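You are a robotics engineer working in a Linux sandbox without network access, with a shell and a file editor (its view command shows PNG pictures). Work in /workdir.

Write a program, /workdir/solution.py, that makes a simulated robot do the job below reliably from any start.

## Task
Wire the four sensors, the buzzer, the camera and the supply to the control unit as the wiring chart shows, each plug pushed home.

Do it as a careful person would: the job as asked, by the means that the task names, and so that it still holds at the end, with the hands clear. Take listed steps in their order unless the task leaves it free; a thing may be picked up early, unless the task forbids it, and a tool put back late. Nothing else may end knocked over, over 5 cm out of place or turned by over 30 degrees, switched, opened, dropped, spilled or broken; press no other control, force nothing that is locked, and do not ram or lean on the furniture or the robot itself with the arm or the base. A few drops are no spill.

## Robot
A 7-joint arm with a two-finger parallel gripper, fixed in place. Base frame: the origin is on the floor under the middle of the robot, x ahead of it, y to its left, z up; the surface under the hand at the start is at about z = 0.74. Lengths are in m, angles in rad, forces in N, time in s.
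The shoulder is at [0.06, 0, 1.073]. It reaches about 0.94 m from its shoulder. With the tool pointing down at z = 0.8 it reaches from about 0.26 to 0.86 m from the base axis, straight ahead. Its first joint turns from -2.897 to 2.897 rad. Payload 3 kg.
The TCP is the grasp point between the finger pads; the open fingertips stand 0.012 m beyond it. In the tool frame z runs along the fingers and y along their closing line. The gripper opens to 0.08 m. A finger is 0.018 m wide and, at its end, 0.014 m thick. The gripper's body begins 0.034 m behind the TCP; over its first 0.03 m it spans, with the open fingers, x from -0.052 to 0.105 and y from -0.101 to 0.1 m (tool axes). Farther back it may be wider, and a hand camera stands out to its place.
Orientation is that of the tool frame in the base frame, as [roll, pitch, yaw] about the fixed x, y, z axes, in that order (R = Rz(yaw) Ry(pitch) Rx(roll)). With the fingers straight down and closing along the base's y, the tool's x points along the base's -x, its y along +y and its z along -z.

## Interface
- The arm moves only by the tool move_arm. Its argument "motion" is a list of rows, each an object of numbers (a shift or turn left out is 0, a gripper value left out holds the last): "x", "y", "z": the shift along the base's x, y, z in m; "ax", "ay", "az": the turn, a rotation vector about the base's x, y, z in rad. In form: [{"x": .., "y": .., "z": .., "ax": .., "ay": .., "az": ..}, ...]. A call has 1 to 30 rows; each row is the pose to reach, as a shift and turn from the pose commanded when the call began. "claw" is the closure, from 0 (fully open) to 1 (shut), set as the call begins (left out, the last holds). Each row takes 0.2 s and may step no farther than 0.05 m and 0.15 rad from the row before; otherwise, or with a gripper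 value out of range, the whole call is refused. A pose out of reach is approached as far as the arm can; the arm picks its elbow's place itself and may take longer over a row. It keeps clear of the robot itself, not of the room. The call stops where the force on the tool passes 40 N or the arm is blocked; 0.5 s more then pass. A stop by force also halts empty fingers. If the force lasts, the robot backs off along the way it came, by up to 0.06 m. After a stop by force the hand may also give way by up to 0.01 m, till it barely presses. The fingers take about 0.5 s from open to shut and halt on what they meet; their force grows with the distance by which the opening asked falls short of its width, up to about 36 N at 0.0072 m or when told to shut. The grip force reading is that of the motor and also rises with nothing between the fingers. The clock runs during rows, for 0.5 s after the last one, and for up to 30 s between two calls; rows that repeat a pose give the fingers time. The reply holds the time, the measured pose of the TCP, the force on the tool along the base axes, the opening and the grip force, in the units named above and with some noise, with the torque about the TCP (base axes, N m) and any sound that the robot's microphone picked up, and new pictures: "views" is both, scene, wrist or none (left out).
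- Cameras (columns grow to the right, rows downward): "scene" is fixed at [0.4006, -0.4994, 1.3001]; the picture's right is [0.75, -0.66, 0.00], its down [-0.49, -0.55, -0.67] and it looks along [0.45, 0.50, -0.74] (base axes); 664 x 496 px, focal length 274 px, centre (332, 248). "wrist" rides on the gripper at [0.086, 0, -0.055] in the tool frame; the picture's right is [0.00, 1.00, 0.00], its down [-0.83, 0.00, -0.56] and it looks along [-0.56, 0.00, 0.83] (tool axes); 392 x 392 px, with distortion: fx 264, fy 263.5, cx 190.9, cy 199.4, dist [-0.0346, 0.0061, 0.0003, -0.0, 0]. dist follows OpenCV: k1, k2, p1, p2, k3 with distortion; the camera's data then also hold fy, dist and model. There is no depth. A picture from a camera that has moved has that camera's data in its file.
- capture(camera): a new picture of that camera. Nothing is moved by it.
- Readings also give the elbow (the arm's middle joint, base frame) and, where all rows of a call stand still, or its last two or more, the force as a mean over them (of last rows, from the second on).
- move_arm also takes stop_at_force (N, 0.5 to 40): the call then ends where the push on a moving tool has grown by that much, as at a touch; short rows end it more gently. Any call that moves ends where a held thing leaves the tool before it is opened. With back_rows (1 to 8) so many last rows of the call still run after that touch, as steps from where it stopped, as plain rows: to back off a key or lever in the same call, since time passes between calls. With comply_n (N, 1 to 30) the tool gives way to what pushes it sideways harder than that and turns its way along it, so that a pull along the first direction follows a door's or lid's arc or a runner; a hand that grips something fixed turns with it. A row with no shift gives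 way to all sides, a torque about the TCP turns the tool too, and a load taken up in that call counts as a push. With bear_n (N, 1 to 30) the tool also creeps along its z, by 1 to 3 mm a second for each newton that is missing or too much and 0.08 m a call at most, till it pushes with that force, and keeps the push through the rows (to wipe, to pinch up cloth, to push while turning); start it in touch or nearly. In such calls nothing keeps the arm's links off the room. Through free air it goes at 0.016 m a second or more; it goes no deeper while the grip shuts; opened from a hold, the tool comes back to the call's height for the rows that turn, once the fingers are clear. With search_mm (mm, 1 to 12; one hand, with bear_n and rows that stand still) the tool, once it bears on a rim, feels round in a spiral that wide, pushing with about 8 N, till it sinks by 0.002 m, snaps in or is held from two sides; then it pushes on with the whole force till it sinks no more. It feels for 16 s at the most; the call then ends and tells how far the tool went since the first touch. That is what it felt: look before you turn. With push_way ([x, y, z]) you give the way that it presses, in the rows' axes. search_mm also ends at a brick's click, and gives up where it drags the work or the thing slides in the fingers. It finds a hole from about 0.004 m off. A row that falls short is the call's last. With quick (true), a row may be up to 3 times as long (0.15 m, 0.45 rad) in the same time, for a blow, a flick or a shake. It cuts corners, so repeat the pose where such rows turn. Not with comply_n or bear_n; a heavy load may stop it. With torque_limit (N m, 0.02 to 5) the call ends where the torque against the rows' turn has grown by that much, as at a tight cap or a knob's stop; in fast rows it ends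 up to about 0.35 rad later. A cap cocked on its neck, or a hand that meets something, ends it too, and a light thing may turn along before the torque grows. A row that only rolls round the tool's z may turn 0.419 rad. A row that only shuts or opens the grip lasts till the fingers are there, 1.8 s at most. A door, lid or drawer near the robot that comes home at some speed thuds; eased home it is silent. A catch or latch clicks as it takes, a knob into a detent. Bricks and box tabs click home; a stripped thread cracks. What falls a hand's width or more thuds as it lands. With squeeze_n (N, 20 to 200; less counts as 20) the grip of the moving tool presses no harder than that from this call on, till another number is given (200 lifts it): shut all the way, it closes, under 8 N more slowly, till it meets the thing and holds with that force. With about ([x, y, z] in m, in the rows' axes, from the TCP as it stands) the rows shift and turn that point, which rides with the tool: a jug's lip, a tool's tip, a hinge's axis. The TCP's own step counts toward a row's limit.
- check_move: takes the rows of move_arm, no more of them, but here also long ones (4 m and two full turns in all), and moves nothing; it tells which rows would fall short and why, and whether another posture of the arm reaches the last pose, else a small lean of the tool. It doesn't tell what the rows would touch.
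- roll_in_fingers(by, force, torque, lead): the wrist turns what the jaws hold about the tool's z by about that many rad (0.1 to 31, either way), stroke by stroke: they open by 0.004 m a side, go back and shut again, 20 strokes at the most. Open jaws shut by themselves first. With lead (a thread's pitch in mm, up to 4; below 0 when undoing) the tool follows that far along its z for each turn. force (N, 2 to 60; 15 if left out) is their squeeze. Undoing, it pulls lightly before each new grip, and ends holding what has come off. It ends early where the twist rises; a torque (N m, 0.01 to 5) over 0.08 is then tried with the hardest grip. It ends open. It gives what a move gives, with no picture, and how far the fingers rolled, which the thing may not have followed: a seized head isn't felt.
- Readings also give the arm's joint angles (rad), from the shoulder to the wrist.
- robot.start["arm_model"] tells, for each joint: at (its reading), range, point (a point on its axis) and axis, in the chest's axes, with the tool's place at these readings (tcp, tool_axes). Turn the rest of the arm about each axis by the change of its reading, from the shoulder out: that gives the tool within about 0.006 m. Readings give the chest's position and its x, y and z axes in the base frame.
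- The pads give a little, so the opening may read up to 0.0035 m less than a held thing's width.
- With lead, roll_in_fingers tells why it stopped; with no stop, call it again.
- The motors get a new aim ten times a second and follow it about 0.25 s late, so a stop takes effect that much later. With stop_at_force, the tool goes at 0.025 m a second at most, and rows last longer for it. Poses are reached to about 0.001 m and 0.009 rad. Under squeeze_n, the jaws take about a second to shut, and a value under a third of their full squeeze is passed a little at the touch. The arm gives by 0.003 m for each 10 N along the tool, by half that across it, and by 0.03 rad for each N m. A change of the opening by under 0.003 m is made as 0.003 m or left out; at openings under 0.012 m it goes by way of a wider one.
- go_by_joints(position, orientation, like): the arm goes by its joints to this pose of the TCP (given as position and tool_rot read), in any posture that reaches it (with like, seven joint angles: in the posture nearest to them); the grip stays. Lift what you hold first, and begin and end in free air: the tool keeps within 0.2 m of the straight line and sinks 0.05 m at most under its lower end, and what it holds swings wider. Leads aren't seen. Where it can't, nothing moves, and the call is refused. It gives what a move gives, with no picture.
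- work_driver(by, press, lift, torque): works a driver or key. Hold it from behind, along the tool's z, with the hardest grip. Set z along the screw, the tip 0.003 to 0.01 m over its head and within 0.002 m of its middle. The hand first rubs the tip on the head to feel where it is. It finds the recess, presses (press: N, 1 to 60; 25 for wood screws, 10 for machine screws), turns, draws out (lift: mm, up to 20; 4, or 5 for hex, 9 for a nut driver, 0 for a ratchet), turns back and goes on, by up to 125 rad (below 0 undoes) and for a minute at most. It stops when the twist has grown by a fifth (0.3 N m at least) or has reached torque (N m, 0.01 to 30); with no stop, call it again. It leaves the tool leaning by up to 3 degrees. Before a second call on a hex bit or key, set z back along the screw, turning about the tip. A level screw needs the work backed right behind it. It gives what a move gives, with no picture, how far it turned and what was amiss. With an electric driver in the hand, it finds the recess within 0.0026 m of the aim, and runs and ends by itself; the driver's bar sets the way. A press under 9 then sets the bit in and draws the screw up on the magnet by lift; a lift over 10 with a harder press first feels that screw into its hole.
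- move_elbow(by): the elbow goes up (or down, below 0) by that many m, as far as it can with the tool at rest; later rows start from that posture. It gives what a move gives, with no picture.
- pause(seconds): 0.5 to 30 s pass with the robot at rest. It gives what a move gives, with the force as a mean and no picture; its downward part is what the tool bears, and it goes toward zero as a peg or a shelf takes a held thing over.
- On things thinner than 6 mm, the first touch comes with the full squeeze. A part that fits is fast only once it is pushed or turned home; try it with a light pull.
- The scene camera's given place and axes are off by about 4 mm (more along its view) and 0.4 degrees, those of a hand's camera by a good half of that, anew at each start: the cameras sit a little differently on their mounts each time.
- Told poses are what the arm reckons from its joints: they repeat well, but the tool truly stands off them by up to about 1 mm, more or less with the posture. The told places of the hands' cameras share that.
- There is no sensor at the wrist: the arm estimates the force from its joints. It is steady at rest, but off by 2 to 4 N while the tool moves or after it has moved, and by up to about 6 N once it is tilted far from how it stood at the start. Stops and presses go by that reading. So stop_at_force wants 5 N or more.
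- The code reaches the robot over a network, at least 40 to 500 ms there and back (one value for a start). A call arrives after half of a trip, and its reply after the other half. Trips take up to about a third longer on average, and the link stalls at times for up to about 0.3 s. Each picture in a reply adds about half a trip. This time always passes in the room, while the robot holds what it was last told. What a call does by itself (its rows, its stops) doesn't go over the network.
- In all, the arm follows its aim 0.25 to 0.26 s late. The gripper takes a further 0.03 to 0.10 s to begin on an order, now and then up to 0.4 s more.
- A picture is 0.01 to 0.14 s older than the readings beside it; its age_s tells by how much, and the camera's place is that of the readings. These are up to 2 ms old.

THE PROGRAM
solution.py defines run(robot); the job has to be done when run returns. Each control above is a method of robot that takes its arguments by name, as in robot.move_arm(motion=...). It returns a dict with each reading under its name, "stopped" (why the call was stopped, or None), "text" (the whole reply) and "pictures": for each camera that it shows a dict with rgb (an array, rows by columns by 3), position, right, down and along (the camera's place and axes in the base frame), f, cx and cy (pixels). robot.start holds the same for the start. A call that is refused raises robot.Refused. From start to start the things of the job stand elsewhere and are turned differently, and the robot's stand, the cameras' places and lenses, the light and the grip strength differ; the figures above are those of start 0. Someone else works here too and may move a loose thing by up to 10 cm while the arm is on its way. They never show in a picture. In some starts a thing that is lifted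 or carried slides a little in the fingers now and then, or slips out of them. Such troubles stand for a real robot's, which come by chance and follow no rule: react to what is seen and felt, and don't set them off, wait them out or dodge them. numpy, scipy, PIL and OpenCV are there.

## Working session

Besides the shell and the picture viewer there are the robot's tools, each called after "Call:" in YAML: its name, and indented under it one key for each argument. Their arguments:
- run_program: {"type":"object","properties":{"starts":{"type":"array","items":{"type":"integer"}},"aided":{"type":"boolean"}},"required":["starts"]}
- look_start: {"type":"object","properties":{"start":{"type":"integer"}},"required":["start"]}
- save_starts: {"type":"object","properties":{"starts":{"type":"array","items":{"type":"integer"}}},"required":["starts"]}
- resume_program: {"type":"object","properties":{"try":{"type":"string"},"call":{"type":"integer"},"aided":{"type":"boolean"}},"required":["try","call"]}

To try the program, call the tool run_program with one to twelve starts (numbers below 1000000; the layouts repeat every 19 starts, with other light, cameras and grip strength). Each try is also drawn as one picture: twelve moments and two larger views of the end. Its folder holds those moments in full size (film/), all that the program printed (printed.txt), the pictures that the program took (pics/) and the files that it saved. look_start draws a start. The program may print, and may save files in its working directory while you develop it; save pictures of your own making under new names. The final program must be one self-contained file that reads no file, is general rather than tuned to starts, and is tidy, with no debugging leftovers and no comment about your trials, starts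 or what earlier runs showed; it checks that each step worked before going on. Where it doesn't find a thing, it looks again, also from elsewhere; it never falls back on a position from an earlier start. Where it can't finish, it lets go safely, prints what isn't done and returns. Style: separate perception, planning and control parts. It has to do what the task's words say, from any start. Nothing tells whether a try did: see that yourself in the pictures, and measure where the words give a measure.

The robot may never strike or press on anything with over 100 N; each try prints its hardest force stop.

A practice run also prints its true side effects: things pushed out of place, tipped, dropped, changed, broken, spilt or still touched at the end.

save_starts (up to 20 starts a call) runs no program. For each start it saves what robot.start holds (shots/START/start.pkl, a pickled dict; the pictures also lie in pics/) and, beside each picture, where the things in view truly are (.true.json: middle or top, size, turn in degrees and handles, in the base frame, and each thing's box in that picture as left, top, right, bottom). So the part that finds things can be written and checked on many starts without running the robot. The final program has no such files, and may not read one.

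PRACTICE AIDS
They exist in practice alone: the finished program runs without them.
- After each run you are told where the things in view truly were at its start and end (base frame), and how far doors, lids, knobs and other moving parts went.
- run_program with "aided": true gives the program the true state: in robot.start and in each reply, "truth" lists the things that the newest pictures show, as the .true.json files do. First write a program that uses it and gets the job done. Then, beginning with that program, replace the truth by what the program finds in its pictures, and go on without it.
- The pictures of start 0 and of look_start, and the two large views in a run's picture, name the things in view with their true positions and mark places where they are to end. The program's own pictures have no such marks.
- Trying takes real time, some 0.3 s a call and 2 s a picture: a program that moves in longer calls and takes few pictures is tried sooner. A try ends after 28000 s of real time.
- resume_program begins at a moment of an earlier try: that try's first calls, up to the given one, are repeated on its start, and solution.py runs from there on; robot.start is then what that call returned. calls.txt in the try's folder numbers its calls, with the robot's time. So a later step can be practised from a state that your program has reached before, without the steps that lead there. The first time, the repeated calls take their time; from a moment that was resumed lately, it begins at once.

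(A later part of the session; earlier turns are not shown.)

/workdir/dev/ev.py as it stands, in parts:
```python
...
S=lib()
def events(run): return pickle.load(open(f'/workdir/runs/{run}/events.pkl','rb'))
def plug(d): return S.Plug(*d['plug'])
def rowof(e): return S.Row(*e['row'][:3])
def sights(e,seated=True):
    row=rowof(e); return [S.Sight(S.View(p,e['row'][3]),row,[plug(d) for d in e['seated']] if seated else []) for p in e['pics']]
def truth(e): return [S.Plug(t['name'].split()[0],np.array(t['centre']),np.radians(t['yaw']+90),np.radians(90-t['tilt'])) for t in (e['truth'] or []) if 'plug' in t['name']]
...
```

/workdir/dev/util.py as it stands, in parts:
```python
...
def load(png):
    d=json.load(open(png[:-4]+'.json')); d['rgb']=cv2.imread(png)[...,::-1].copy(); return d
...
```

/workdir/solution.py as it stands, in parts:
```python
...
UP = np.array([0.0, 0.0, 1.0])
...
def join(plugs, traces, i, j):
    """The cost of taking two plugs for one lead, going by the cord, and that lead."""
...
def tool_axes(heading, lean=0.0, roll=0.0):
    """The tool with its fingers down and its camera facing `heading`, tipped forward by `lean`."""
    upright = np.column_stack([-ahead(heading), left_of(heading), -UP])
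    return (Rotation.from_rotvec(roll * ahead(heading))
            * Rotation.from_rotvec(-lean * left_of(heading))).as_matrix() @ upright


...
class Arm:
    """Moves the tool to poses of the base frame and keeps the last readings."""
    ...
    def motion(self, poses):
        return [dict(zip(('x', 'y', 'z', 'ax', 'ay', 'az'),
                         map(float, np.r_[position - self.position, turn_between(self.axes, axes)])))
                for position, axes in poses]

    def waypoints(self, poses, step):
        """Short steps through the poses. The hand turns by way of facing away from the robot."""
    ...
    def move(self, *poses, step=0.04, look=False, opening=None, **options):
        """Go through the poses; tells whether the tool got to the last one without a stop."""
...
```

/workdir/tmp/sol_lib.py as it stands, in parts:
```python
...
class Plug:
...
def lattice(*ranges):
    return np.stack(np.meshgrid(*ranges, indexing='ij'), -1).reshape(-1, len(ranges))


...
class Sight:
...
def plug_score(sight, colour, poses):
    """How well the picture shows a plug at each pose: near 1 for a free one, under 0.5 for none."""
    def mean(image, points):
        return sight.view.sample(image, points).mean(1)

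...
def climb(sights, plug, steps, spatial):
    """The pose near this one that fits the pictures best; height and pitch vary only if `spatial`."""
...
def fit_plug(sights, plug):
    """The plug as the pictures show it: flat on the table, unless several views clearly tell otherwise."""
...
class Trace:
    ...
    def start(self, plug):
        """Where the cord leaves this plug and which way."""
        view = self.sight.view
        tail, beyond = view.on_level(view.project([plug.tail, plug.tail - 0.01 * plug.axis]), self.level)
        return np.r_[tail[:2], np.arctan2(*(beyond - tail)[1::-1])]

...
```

View /workdir/tmp/a.png

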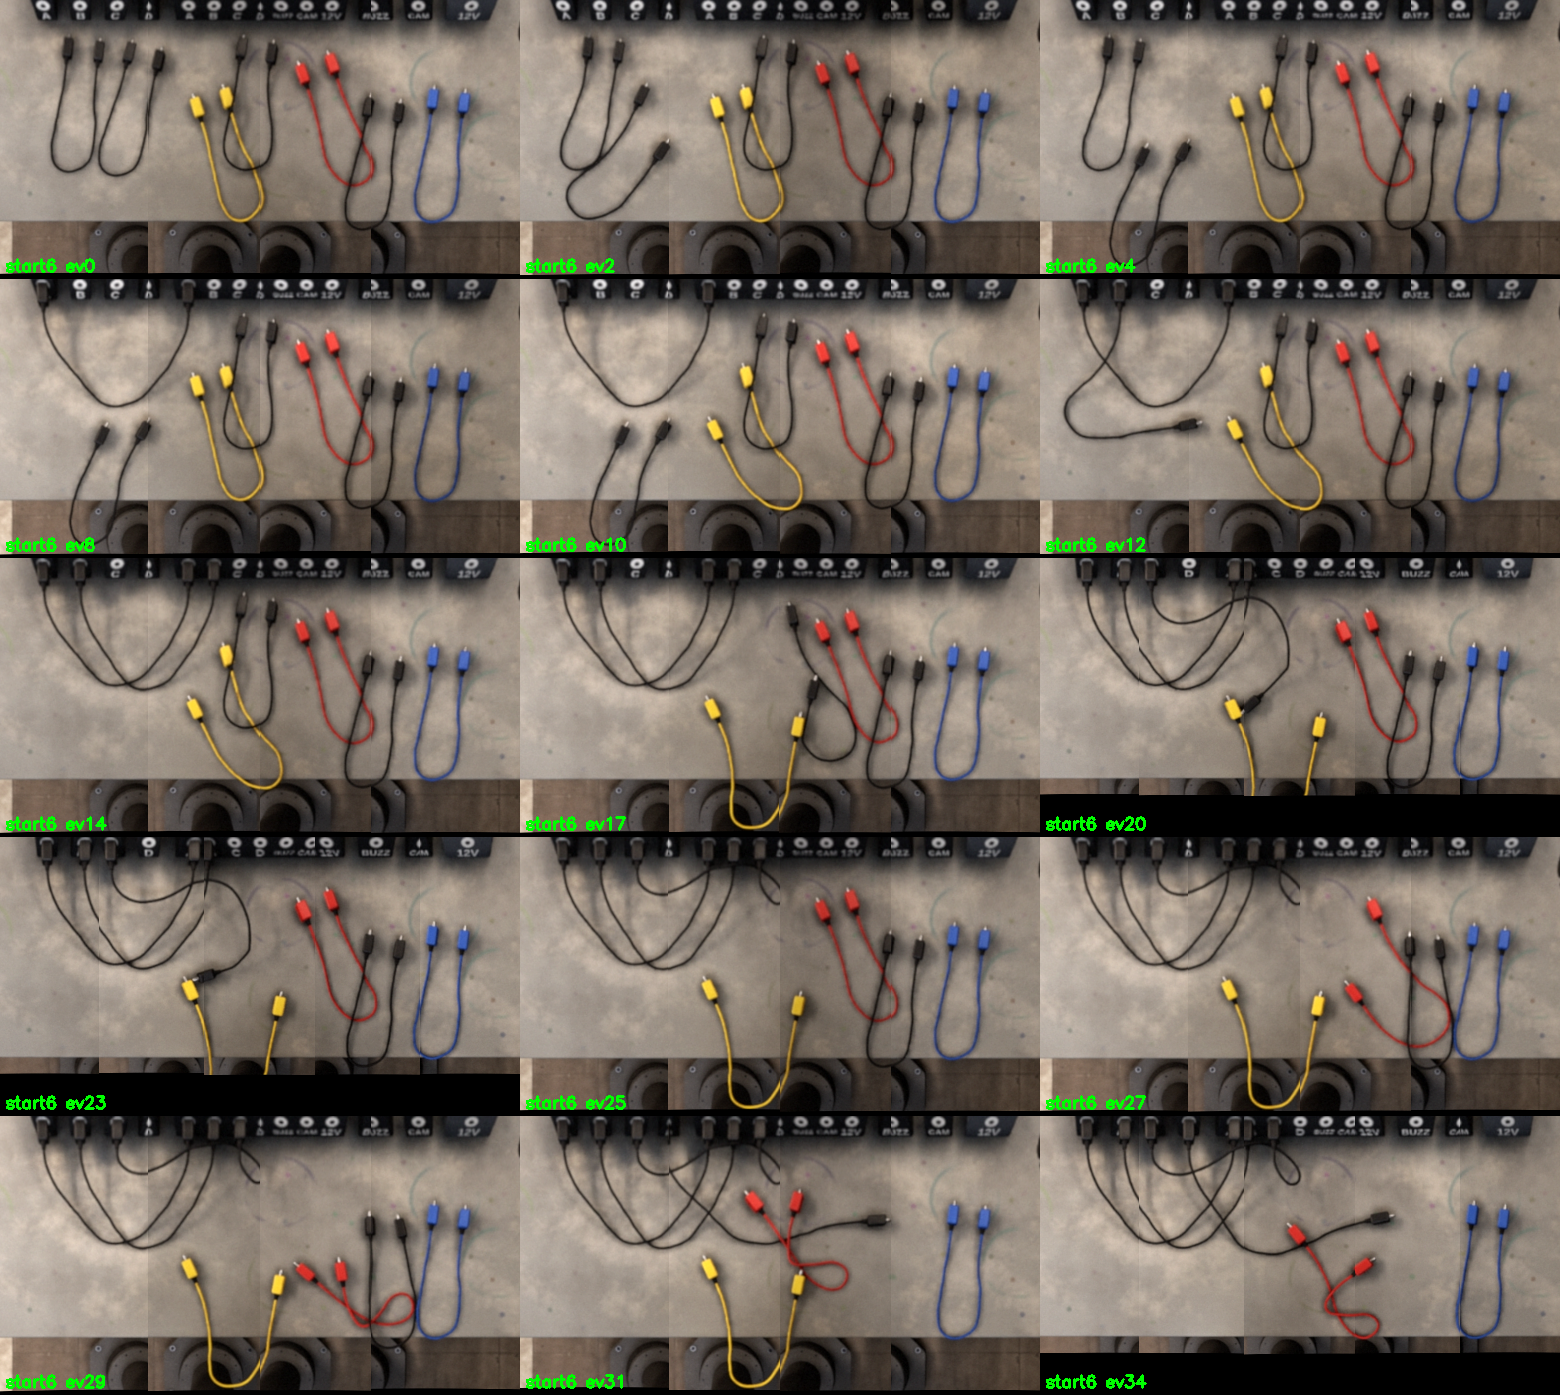

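```bash
cd /workdir; python3 -c "
import pickle; d=pickle.load(open('/workdir/shots/0/start.pkl','rb'))
for j in d['arm_model']['joints'] if isinstance(d['arm_model'],dict) else d['arm_model']: print(j)"; grep -n "check_move" runs/011_start2/calls.txt | sed -n '1,2p' | cut -c1-300; awk '/^STEP 24/,/^RESULT 24/' runs/011_start2/log.txt | uniq -c | cut -c1-170; sed -n '628,634p' runs/011_start2/calls.txt | cut -c1-400
```

```text
1:1 0.6 s check_move
3:3 5.1 s check_move
      1 STEP 24 ev 55 #626 unit 12V red(242,-122,8.0) h97 p0 s0.81 doubt 0.00
      1  ev 56 around #630 2
      1  ev 57 around #632 1
     12    unreachable
      1  grasp reversed cost 1.62 off -6.0 rise 9.5 open 26 lean 0 roll 0 red(243,-122,8.0) h99 p0 s0.91
      1   #651 t1407 6 {'claw': 0.68} (242,-127,79.9) w26.0 F [-0.4, -2.6, -0.3]   
      1   #652 t1410 3 {'stop_at_force': 8} (242,-128,35.4) w26.0 F [-0.8, -3.1, 1.6]   
      1   #653 t1413 9 {'stop_at_force': 7} (242,-128,18.1) w26.0 F [-0.9, -1.3, 0.3]   
      1   #654 t1414 3 {'claw': 1.0} (242,-128,18.1) w15.2 F [-1.0, -1.1, 0.3]   
      1  lay (240,-152,8.0) h74
      1   #655 t1416 2 {'stop_at_force': 8} (242,-128,38.2) w15.2 F [1.0, -1.3, -1.1]   
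      1   #656 t1418 5 {'stop_at_force': 8} (242,-158,38.1) w15.2 F [-1.5, -1.8, -0.4]   
      1   #657 t1420 6 {'stop_at_force': 6} (242,-158,19.0) w15.2 F [-1.5, -2.5, -1.1]   
      1   #658 t1422 3 {'claw': 0.73} (242,-158,19.1) w22.2 F [-1.6, -2.4, -0.8]   
      1   #659 t1428 5 {'stop_at_force': 8} (242,-158,129.8) w22.2 F [0.0, -3.1, -0.8]   
      1 RESULT 24 ok 13
628 1392.1 s move_arm
629 1392.6 s check_move
630 1396.5 s move_arm
631 1397.2 s check_move
632 1398.8 s move_arm
633 1399.4 s check_move
634 1399.7 s check_moveTraceback (most recent call last):
  File "<string>", line 3, in <module>
    for j in d['arm_model']['joints'] if isinstance(d['arm_model'],dict) else d['arm_model']: print(j)
             ~~~~~~~~~~~~~~^^^^^^^^^^
KeyError: 'joints'
```

```bash
cd /workdir; python3 -c "
import pickle; d=pickle.load(open('/workdir/shots/0/start.pkl','rb'))
print(d['arm_model'])"; cat > dev/x5.py <<'E'

def run(robot):
    arm=Arm(robot)
    for name,p in (('near',[0.45,0.0,0.76]),('mid',[0.58,0,0.76]),('far',[0.72,0,0.76])):
        p=np.array(p)
        arm.move((p+0.15*UP,tool_axes(0)))
        print(name,arm.reply['joint angles'])
        for lean in (12,0):
            out=[]
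            for h in range(-180,181,15):
                rows=arm.waypoints([(p,tool_axes(np.radians(h*0.995),np.radians(lean)))],0.2)[::-1][::4][::-1]
                r=robot.check_move(motion=arm.motion(rows))
                out.append('%d%s'%(h,'x' if r.get('would fall short') else ''))
                if name=='mid' and lean==12 and h in(-165,105,120,180): print('   ',h,r['text'][:420])
            print(' lean',lean,' '.join(out))
E
cat parts/*.py dev/x5.py > solution.py
```

```text
{'at': [0.16179, -0.2995, 0.00506, 2.5398, 0.00192, 0.90129, 0.16546], 'range': [[-2.86234, 2.86234], [-1.72788, 1.72788], [-2.86234, 2.86234], [0.10472, 3.03687], [-2.86234, 2.86234], [-0.57596, 3.12414], [-3.64774, 2.07694]], 'point': [[0.06, 0.0, 0.0], [0.06, 0.0, 0.0], [-0.032, -0.015, 0.3019], [0.0457, -0.0019, 0.3263], [0.3932, 0.0563, 0.1526], [0.3932, 0.0563, 0.1526], [0.48, 0.0708, 0.0456]], 'axis': [[0.0, 0.0, 1.0], [-0.1611, 0.9869, 0.0], [-0.2912, -0.0475, 0.9555], [-0.1659, 0.9861, -0.0015], [0.7734, 0.1291, -0.6207], [-0.1647, 0.9863, 0.0], [-0.0002, -0.0001, -1.0]], 'slides': [False, False, False, False, False, False, False], 'tcp': [0.4799, 0.0708, -0.0544], 'tool_axes': [[-1.0, -0.0001, 0.0002], [-0.0001, 1.0, -0.0001], [-0.0002, -0.0001, -1.0]]}
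```

Call:
run_program:
  starts: [0]
  aided: true

```text
start 0: the program ran to its end; ended at 18 s after 153 calls; force stops 0; side effects: none; picture: runs/012_start0/film.png
truly, at the start (base frame, m): black lead middle [0.422, 0.221, 0.743]; black plug middle [0.538, 0.25, 0.748], turned -88.0 degrees; black plug middle [0.54, 0.2, 0.748], turned -88.0 degrees; black lead middle [0.457, 0.141, 0.743]; black plug middle [0.576, 0.144, 0.748], turned -101.0 degrees; black plug middle [0.567, 0.095, 0.748], turned -101.0 degrees; black lead middle [0.516, -0.063, 0.745]; black plug middle [0.632, -0.064, 0.748], turned -102.0 degrees; black plug middle [0.629, -0.101, 0.748], turned -95.0 degrees; black lead middle [0.512, -0.265, 0.743]; black plug middle [0.619, -0.238, 0.748], turned -73.0 degrees; black plug middle [0.634, -0.285, 0.748], turned -73.0 degrees; blue lead middle [0.429, -0.31, 0.743]; blue plug middle [0.546, -0.333, 0.748], turned -113.0 degrees; blue plug middle [0.526, -0.379, 0.748], turned -113.0 degrees; yellow lead middle [0.527, -0.019, 0.743]
truly, at the end (base frame, m): black lead middle [0.422, 0.221, 0.743]; black plug middle [0.538, 0.25, 0.748], turned -88.0 degrees; black plug middle [0.54, 0.2, 0.748], turned -88.0 degrees; black lead middle [0.457, 0.141, 0.743]; black plug middle [0.576, 0.144, 0.748], turned -101.0 degrees; black plug middle [0.567, 0.095, 0.748], turned -101.0 degrees; black lead middle [0.516, -0.063, 0.745]; black plug middle [0.632, -0.064, 0.748], turned -102.0 degrees; black plug middle [0.629, -0.101, 0.748], turned -95.0 degrees; black lead middle [0.512, -0.265, 0.743]; black plug middle [0.619, -0.238, 0.748], turned -73.0 degrees; black plug middle [0.634, -0.285, 0.748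], turned -73.0 degrees; blue lead middle [0.429, -0.31, 0.743]; blue plug middle [0.546, -0.333, 0.748], turned -113.0 degrees; blue plug middle [0.526, -0.379, 0.748], turned -113.0 degrees; yellow lead middle [0.527, -0.019, 0.743]
near [0.087, -0.171, -0.093, 2.751, -0.03, 0.562, 0.019]
 lean 12 -180x -165 -150 -135 -120 -105 -90 -75 -60 -45 -30 -15 0 15 30 45 60 75 90 105 120 135 150 165 180
 lean 0 -180x -165 -150 -135 -120 -105 -90 -75 -60 -45 -30 -15 0 15 30 45 60 75 90 105 120 135 150 165 180
mid [0.089, 0.166, -0.087, 2.323, 0.024, 0.654, -0.016]
    -165 every row is in reach
    105 every row is in reach
    120 every row is in reach
    180 every row is in reach
 lean 12 -180x -165 -150 -135 -120 -105 -90 -75 -60 -45 -30 -15 0 15 30 45 60 75 90 105 120 135 150 165 180
 lean 0 -180x -165 -150 -135 -120 -105 -90 -75 -60 -45 -30 -15 0 15 30 45 60 75 90 105 120 135 150 165 180
far [0.066, 0.518, -0.075, 1.77, 0.049, 0.857, -0.03]
 lean 12 -180x -165x -150 -135 -120 -105 -90 -75 -60 -45 -30 -15 0 15 30 45 60 75 90 105 120 135 150 165 180
 lean 0 -180x -165x -150 -135 -120 -105 -90 -75 -60 -45 -30 -15 0 15 30 45 60 75 90 105 120 135 150 165 180
```

```bash
cd /workdir; cat > dev/st.sh <<'E'
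awk "/^STEP $2 /,/^RESULT $2 /" runs/$1/log.txt | grep -v "^ ev" | uniq -c | sed 's/^ *[0-9]* //; s/stop_at_force/F/; s/the force on the tool changed by as much as was/force/' | cut -c1-${3:-150}
E
sh dev/st.sh 011_start0 6; sh dev/st.sh 011_start5 11;  sh dev/st.sh 011_start5 14; sh dev/st.sh 011_start6 23; sh dev/st.sh 011_start6 15 | grep -B2 thud; grep -h -v "asked\|sank" runs/011_start*/log.txt | grep stopped | cut -c1-200; python3 dev/sv.py 0.68 3 011_start5:0,2,4,6,11,17,20,23,35,37,41,47,50,57,59
```

```text
STEP 6 ev 12 #148 unit A black(164,173,8.0) h-21 p0 s0.67 [T1 e-1.6,0.3,0.6 dh1 tp0] doubt 0.00
 grasp plug cost 3.23 off 0.0 rise 9.5 open 21 lean 12 roll 0 black(164,173,8.0) h-22 p0 s0.74 [T1 e-1.6,0.3,0.6 dh-0 tp0]
  #157 t301 12 {'claw': 0.74} (164,173,79.6) w20.8 F [-1.2, -0.1, 0.8]   
  #158 t304 3 {'F': 8} (165,172,35.3) w20.8 F [-1.8, 0.7, 2.6]   
  #159 t306 9 {'F': 7} (164,173,27.6) w20.8 F [-0.7, -0.4, 2.9]   stopped in row 7: force aske
  #160 t307 3 {'claw': 0.74} (165,173,27.7) w20.8 F [-0.3, 0.3, 1.2]   
  #161 t312 5 {'F': 8} (165,174,128.8) w20.8 F [-0.2, 1.2, 0.0]   
RESULT 6 FAIL 3
STEP 11 ev 23 #265 buzzer blue(257,-328,8.0) h-100 p0 s0.61 [T9 e2.0,0.2,-3.6 dh6 tp12] doubt 0.00
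 grasp plug cost 2.33 off -1.0 rise 9.5 open 26 lean 18 roll 0 blue(256,-327,12.0) h-106 p-6 s0.77 [T9 e1.1,0.7,0.4 dh-0 tp12]
  #274 t518 8 {'claw': 0.68} (256,-327,79.8) w25.7 F [-0.3, -1.2, -0.4]   
  #275 t521 3 {'F': 8} (257,-328,39.8) w25.7 F [-0.3, -1.0, -0.7]   
  #276 t523 9 {'F': 7} (257,-327,21.6) w25.7 F [-1.1, 0.2, 0.4]   
  #277 t524 3 {'claw': 1.0} (257,-327,21.5) w15.2 F [-1.1, 0.3, 0.3]   
  #278 t526 2 {'F': 8} (256,-327,41.5) w15.2 F [-1.4, -0.3, -1.0]   
  #279 t534 8 {'F': 8} (90,-292,104.8) w15.2 F [-0.5, 0.0, -0.3]   
  #280 t540 17 {'F': 8} (35,-187,85.1) w15.2 F [0.2, -0.7, -0.5]   
  #281 t542 3 {'F': 8} (35,-187,43.4) w15.2 F [-1.0, 0.2, 0.0]   
  #282 t543 2 {} (35,-188,43.4) w15.2 F [-1.1, 0.2, -0.2]   
  #283 t551 2 {'bear_n': 30, 'search_mm': 5} (18,-186,47.1) w15.2 F [-2.5, -1.9, 0.0]  [0.0033, 0.0051, 0.0035] stopped in row 2: it sank and bears ag
  #284 t555 14 {'bear_n': 30} (18,-186,46.0) w15.2 F [-21.4, -17.6, 3.7]   
  #285 t556 5 {} (19,-187,44.4) w15.2 F [16.1, 14.4, -6.3]   
 lay (256,-327,12.0) h-106
  #286 t557 2 {'F': 8} (19,-187,44.4) w15.2 F [16.1, 14.3, -6.2]   
  #287 t569 17 {'F': 8} (264,-326,44.0) w15.2 F [-1.1, -1.8, 1.4]   
  #288 t571 8 {'F': 6} (264,-327,19.0) w15.2 F [-2.6, -2.4, 1.4]   
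  #289 t573 3 {'claw': 0.73} (264,-327,19.0) w22.0 F [-2.2, -2.2, 0.9]   
  #290 t578 5 {'F': 8} (264,-327,129.8) w22.0 F [-2.0, -2.2, -1.4]   
RESULT 11 FAIL 3
STEP 14 ev 32 #374 buzzer blue(261,-327,8.0) h-106 p0 s0.66 [T9 e1.4,0.1,-2.6 dh3 tp11] doubt 0.00
   unreachable
 grasp cord cost 6.50 off -95.8 rise 4.0 open 17 lean 0 roll 0 blue(261,-327,8.0) h-106 p0 s0.66 [T9 e1.4,0.1,-2.6 dh3 tp11]
  #392 t781 8 {'claw': 0.79} (234,-235,79.7) w17.0 F [-1.1, -0.5, -1.0]   
  #393 t783 3 {'F': 8} (233,-236,33.7) w17.0 F [-0.6, 0.6, 0.1]   
  #394 t786 9 {'F': 7} (234,-236,14.8) w17.0 F [-0.4, 0.9, -0.3]   
  #395 t788 7 {'F': 5} (234,-236,11.6) w17.0 F [-1.9, 0.9, -0.1]   stopped in row 6: force aske
  #396 t788 2 {} (234,-236,12.9) w17.0 F [-1.1, 0.6, -0.5]   
  #397 t790 3 {'claw': 1.0} (234,-236,12.9) w2.5 F [-1.1, 0.5, -0.4]   
 lay (220,-197,8.0) h-106
  #398 t792 2 {'F': 8} (229,-216,32.8) w2.5 F [-2.2, -0.2, -0.3]   
  #399 t797 5 {'F': 8} (192,-106,33.0) w2.5 F [-1.3, -0.4, 0.0]   
  #400 t799 6 {'F': 6} (192,-105,13.0) w2.5 F [-1.9, 0.4, -0.6]   
  #401 t800 3 {'claw': 0.79} (192,-105,13.0) w17.4 F [-1.9, 0.3, -0.6]   
  #402 t806 5 {'F': 8} (193,-105,129.3) w17.4 F [-1.9, -1.0, 0.2]   
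RESULT 14 ok 3
STEP 23 ev 58 #695 unit 12V red(231,-128,8.0) h106 p0 s0.82 doubt 0.00
   unreachable
 grasp reversed cost 5.24 off -9.0 rise 9.5 open 26 lean 0 roll 0 red(231,-129,8.0) h106 p0 s0.59
  #720 t1265 10 {'claw': 0.68} (228,-137,80.1) w25.8 F [0.3, -1.2, 0.3]   
  #721 t1267 3 {'F': 8} (229,-138,35.6) w25.8 F [1.0, -1.4, 2.0]   
  #722 t1270 9 {'F': 7} (228,-137,18.0) w25.8 F [-1.0, -0.3, 0.9]   
  #723 t1271 3 {'claw': 1.0} (228,-137,18.0) w15.0 F [-0.9, -0.3, 1.0]   
 lay (240,-98,8.0) h74
  #724 t1273 2 {'F': 8} (228,-137,38.2) w15.0 F [1.4, -0.4, 0.4]   
  #725 t1275 6 {'F': 8} (242,-107,38.1) w15.0 F [-1.0, -1.7, 0.4]   
  #726 t1277 6 {'F': 6} (242,-107,18.9) w15.0 F [0.8, -0.2, 0.3]   
  #727 t1278 3 {'claw': 0.73} (242,-107,18.9) w22.1 F [0.8, -0.2, 0.3]   
  #728 t1283 5 {'F': 8} (243,-107,129.7) w21.9 F [0.1, -1.9, 0.0] thud  
RESULT 23 ok 11
  #420 t808 2 {'F': 8} (117,-25,38.5) w15.1 F [-0.8, -1.5, 0.1]   
  #421 t814 6 {'F': 8} (232,-95,38.8) w15.1 F [-0.2, -0.7, -0.6]   
  #422 t816 7 {'F': 6} (232,-95,18.6) w15.0 F [0.7, -0.4, -1.3] thud, thud, thud, thud  
  #159 t306 9 {'stop_at_force': 7} (164,173,27.6) w20.8 F [-0.7, -0.4, 2.9]   stopped in row 7: the force on the tool changed by as much as was aske
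  #266 t524 7 {'stop_at_force': 6} (231,67,18.7) w15.1 F [-0.1, 0.3, 1.1]   stopped in row 7: the force on the tool changed by as much as was aske
  #311 t706 7 {'stop_at_force': 6} (232,-102,19.2) w15.1 F [0.4, -0.9, 1.1]   stopped in row 7: the force on the tool changed by as much as was aske
  #570 t1307 7 {'stop_at_force': 5} (213,-193,11.4) w16.9 F [-0.7, -1.8, 0.4]   stopped in row 6: the force on the tool changed by as much as was aske
  #857 t1677 8 {'stop_at_force': 5} (235,-301,11.2) w17.0 F [-1.5, -1.9, 0.7]   stopped in row 7: the force on the tool changed by as much as was aske
  #395 t788 7 {'stop_at_force': 5} (234,-236,11.6) w17.0 F [-1.9, 0.9, -0.1]   stopped in row 6: the force on the tool changed by as much as was aske
  #576 t1114 6 {'stop_at_force': 6} (162,-10,20.0) w15.2 F [-0.5, 0.5, 0.1]   stopped in row 6: the force on the tool changed by as much as was aske
  #56 t98 7 {'stop_at_force': 6} (231,258,20.6) w15.0 F [0.7, -1.1, 1.1]   stopped in row 7: the force on the tool changed by as much as was aske
  #215 t417 2 {'stop_at_force': 8} (138,52,17.4) w15.1 F [-0.3, -0.3, 0.6]   stopped in row 1: the force on the tool changed by as much as was aske
  #399 t775 2 {'bear_n': 30, 'search_mm': 5} (22,179,43.7) w15.0 F [-0.2, -0.3, 0.0] snap [0.0076, -0.0006, 0.001] stopped in row 2: the force on the tool passed its limit at 40 N (the 
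  #633 t1165 8 {'stop_at_force': 5} (197,-175,12.2) w17.0 F [0.7, 0.2, 0.9]   stopped in row 7: the force on the tool changed by as much as was aske
  #670 t1218 7 {'stop_at_force': 5} (203,-175,11.9) w16.8 F [0.3, -0.7, 0.4]   stopped in row 6: the force on the tool changed by as much as was aske
```

View /workdir/tmp/a.png

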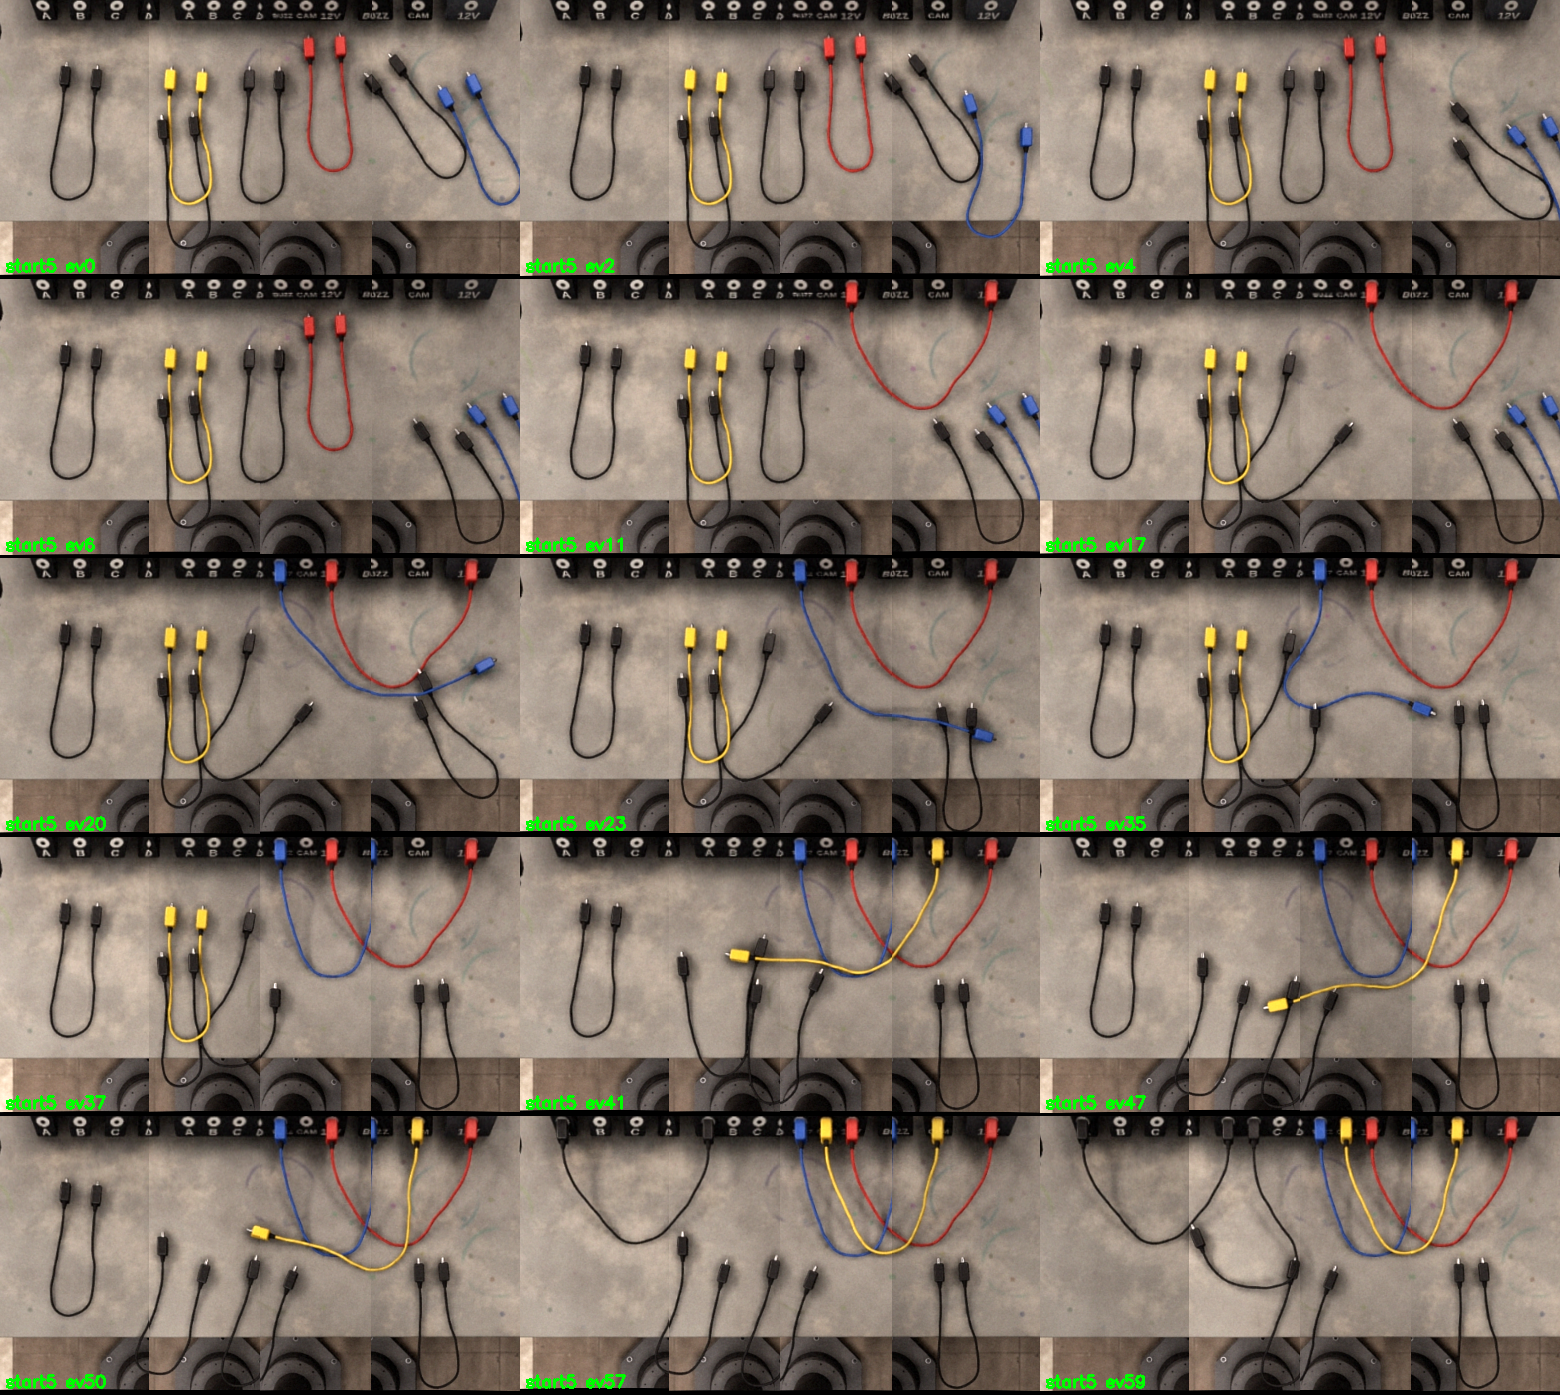

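```bash
cd /workdir; cat > dev/mkclose.py <<'E'
import sys; sys.path.insert(0,'/workdir/dev')
from ev import *
out=[]
for run in sys.argv[1:]:
    E=events(run)
    for k,e in enumerate(E):
        P=[plug(v['plug']) for t,v in e['notes'] if t=='close']
        if e['kind']!='around' or not P: continue
        pics=e['pics']+(E[k-1]['pics'] if E[k-1]['kind']=='around' else [])
        T=[t for t in truth(e) if t.colour==P[0].colour and np.linalg.norm(t.middle-P[0].middle)<0.01]
        if T: out.append(dict(e,pics=pics,name=f'{run}:{k}',t=(T[0].colour,T[0].middle,T[0].heading,T[0].pitch),p=(P[0].colour,P[0].middle,P[0].heading)))
pickle.dump(out,open('/workdir/tmp/close.pkl','wb')); print(len(out))
E
python3 dev/mkclose.py 009_start2 009_start6 011_start0 011_start2 011_start5 011_start6
cat > dev/t8.py <<'E'
import sys; sys.path.insert(0,'/workdir/dev')
from ev import *
D=pickle.load(open('/workdir/tmp/close.pkl','rb'))
def climb2(sights,plug,kc,kp):
    pose=np.r_[plug.middle,plug.heading,plug.pitch]; flat_z=sights[0].row.table+0.008
    moves=S.lattice(*[[-1,0,1]]*5)*[1,1,1,35,70]
    for step in (0.002,0.001,0.0005):
        for _ in range(6):
            poses=pose+step*moves
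            sc=np.mean([S.plug_score(s,plug.colour,poses) for s in sights],0)
            clear=poses[:,2]-flat_z-0.015*np.abs(np.sin(poses[:,4]))
            m=sc-20*np.maximum(-clear,0)-kc*np.clip(clear,0,0.004)-kp*np.abs(poses[:,4])
            b=int(np.argmax(m-1e-6*np.abs(moves).sum(1))); pose,score=poses[b],sc[b]
            if not moves[b].any(): break
    return pose,score
R=[]
for e in D:
    ss=sights(e); row=rowof(e); t=S.Plug(*e['t']); p=S.Plug(e['p'][0],np.r_[e['p'][1][:2],row.table+0.008],e['p'][2])
    flat=S.climb(ss,p,(0.002,0.001,0.0005),False); old=S.fit_plug(ss,p)
    r=[-np.degrees(t.pitch),1000*(t.middle[2]-0.74),np.degrees(old.pitch)]
    for kc,kp in((8,0.03),(15,0.0)):
        q,s=climb2(ss,flat,kc,kp); r+=[np.degrees(q[4]),1000*(q[2]-row.table),100*(s-flat.score)]
    R.append(r)
    if abs(r[0])>=3 or abs(r[3])>3.5: print(e['name'],len(ss),np.round(r,1).tolist())
R=np.array(R); f=np.abs(R[:,0])<3; print(f.sum(),np.round(R[f].mean(0),1),np.round(R[f].std(0),1))
E
python3 dev/t8.py
```

```text
82
009_start2:11 3 [-0.0, 8.0, 0.0, 4.0, 9.0, 2.4, 4.0, 9.0, 2.4]
009_start2:17 3 [-7.0, 10.0, -5.0, -6.0, 10.0, 7.6, -6.0, 10.0, 7.6]
009_start2:45 3 [-14.0, 11.0, -9.0, -10.0, 11.0, 15.6, -16.0, 12.5, 14.1]
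009_start6:2 3 [-0.0, 8.0, 0.0, -6.0, 9.5, 2.0, -6.0, 9.5, 2.0]
009_start6:14 3 [-10.0, 10.0, -6.0, -8.0, 11.0, 11.2, -8.0, 11.0, 11.2]
009_start6:34 3 [-2.0, 9.0, -4.0, -4.0, 9.0, 4.4, -4.0, 9.0, 4.4]
011_start0:37 2 [-0.0, 8.0, -4.0, -4.0, 9.0, 3.0, -4.0, 9.0, 3.0]
011_start0:40 3 [-0.0, 8.0, 0.0, -4.0, 9.0, 1.5, -4.0, 9.0, 1.5]
011_start2:13 2 [-0.0, 8.0, -5.0, -4.0, 9.0, 3.9, -4.0, 9.0, 3.9]
011_start2:31 2 [-0.0, 8.0, -4.0, -4.0, 9.0, 3.1, -4.0, 9.0, 3.1]
011_start5:22 3 [-0.0, 8.0, 0.0, -4.0, 8.5, 2.6, -4.0, 8.5, 2.6]
011_start5:25 3 [-12.0, 12.0, -6.0, -8.0, 11.5, 15.9, -8.0, 11.5, 15.9]
011_start5:28 3 [-11.0, 11.0, -4.0, -4.0, 10.0, 9.4, -4.0, 9.5, 8.7]
011_start5:31 3 [-11.0, 11.0, -3.0, -4.0, 10.0, 8.3, -4.0, 10.0, 8.3]
011_start5:34 3 [-11.0, 11.0, -1.0, -4.0, 10.0, 9.2, -6.0, 10.0, 8.8]
011_start5:61 3 [-0.0, 8.0, 0.0, -4.0, 9.0, 2.2, -4.0, 9.0, 2.2]
011_start5:65 2 [-0.0, 8.0, 0.0, 4.0, 9.0, 1.5, 4.0, 9.0, 1.5]
011_start6:3 2 [-0.0, 8.0, -6.0, -6.0, 9.5, 5.1, -6.0, 9.5, 5.1]
011_start6:5 2 [-0.0, 8.0, 0.0, 4.0, 9.0, 0.6, 4.0, 9.0, 0.6]
011_start6:7 2 [-0.0, 8.0, -5.0, -6.0, 9.5, 4.2, -6.0, 9.5, 4.2]
011_start6:11 2 [-0.0, 8.0, 0.0, -6.0, 9.5, 3.7, -6.0, 9.5, 3.7]
011_start6:13 2 [-0.0, 8.0, 5.0, 4.0, 8.5, 3.0, 4.0, 8.5, 3.0]
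011_start6:18 2 [-0.0, 8.0, -5.0, -6.0, 10.0, 6.3, -6.0, 10.0, 6.3]
011_start6:30 2 [-0.0, 8.0, -4.0, -4.0, 9.0, 4.9, -4.0, 9.0, 4.9]
011_start6:41 2 [-0.0, 8.0, 0.0, -4.0, 9.5, 2.3, -4.0, 9.0, 2.0]
75 [-0.1  8.  -0.4 -1.5  8.6  1.3 -1.6  8.6  1.2] [0.3 0.3 1.7 2.2 0.5 1.4 2.3 0.5 1.4]
```

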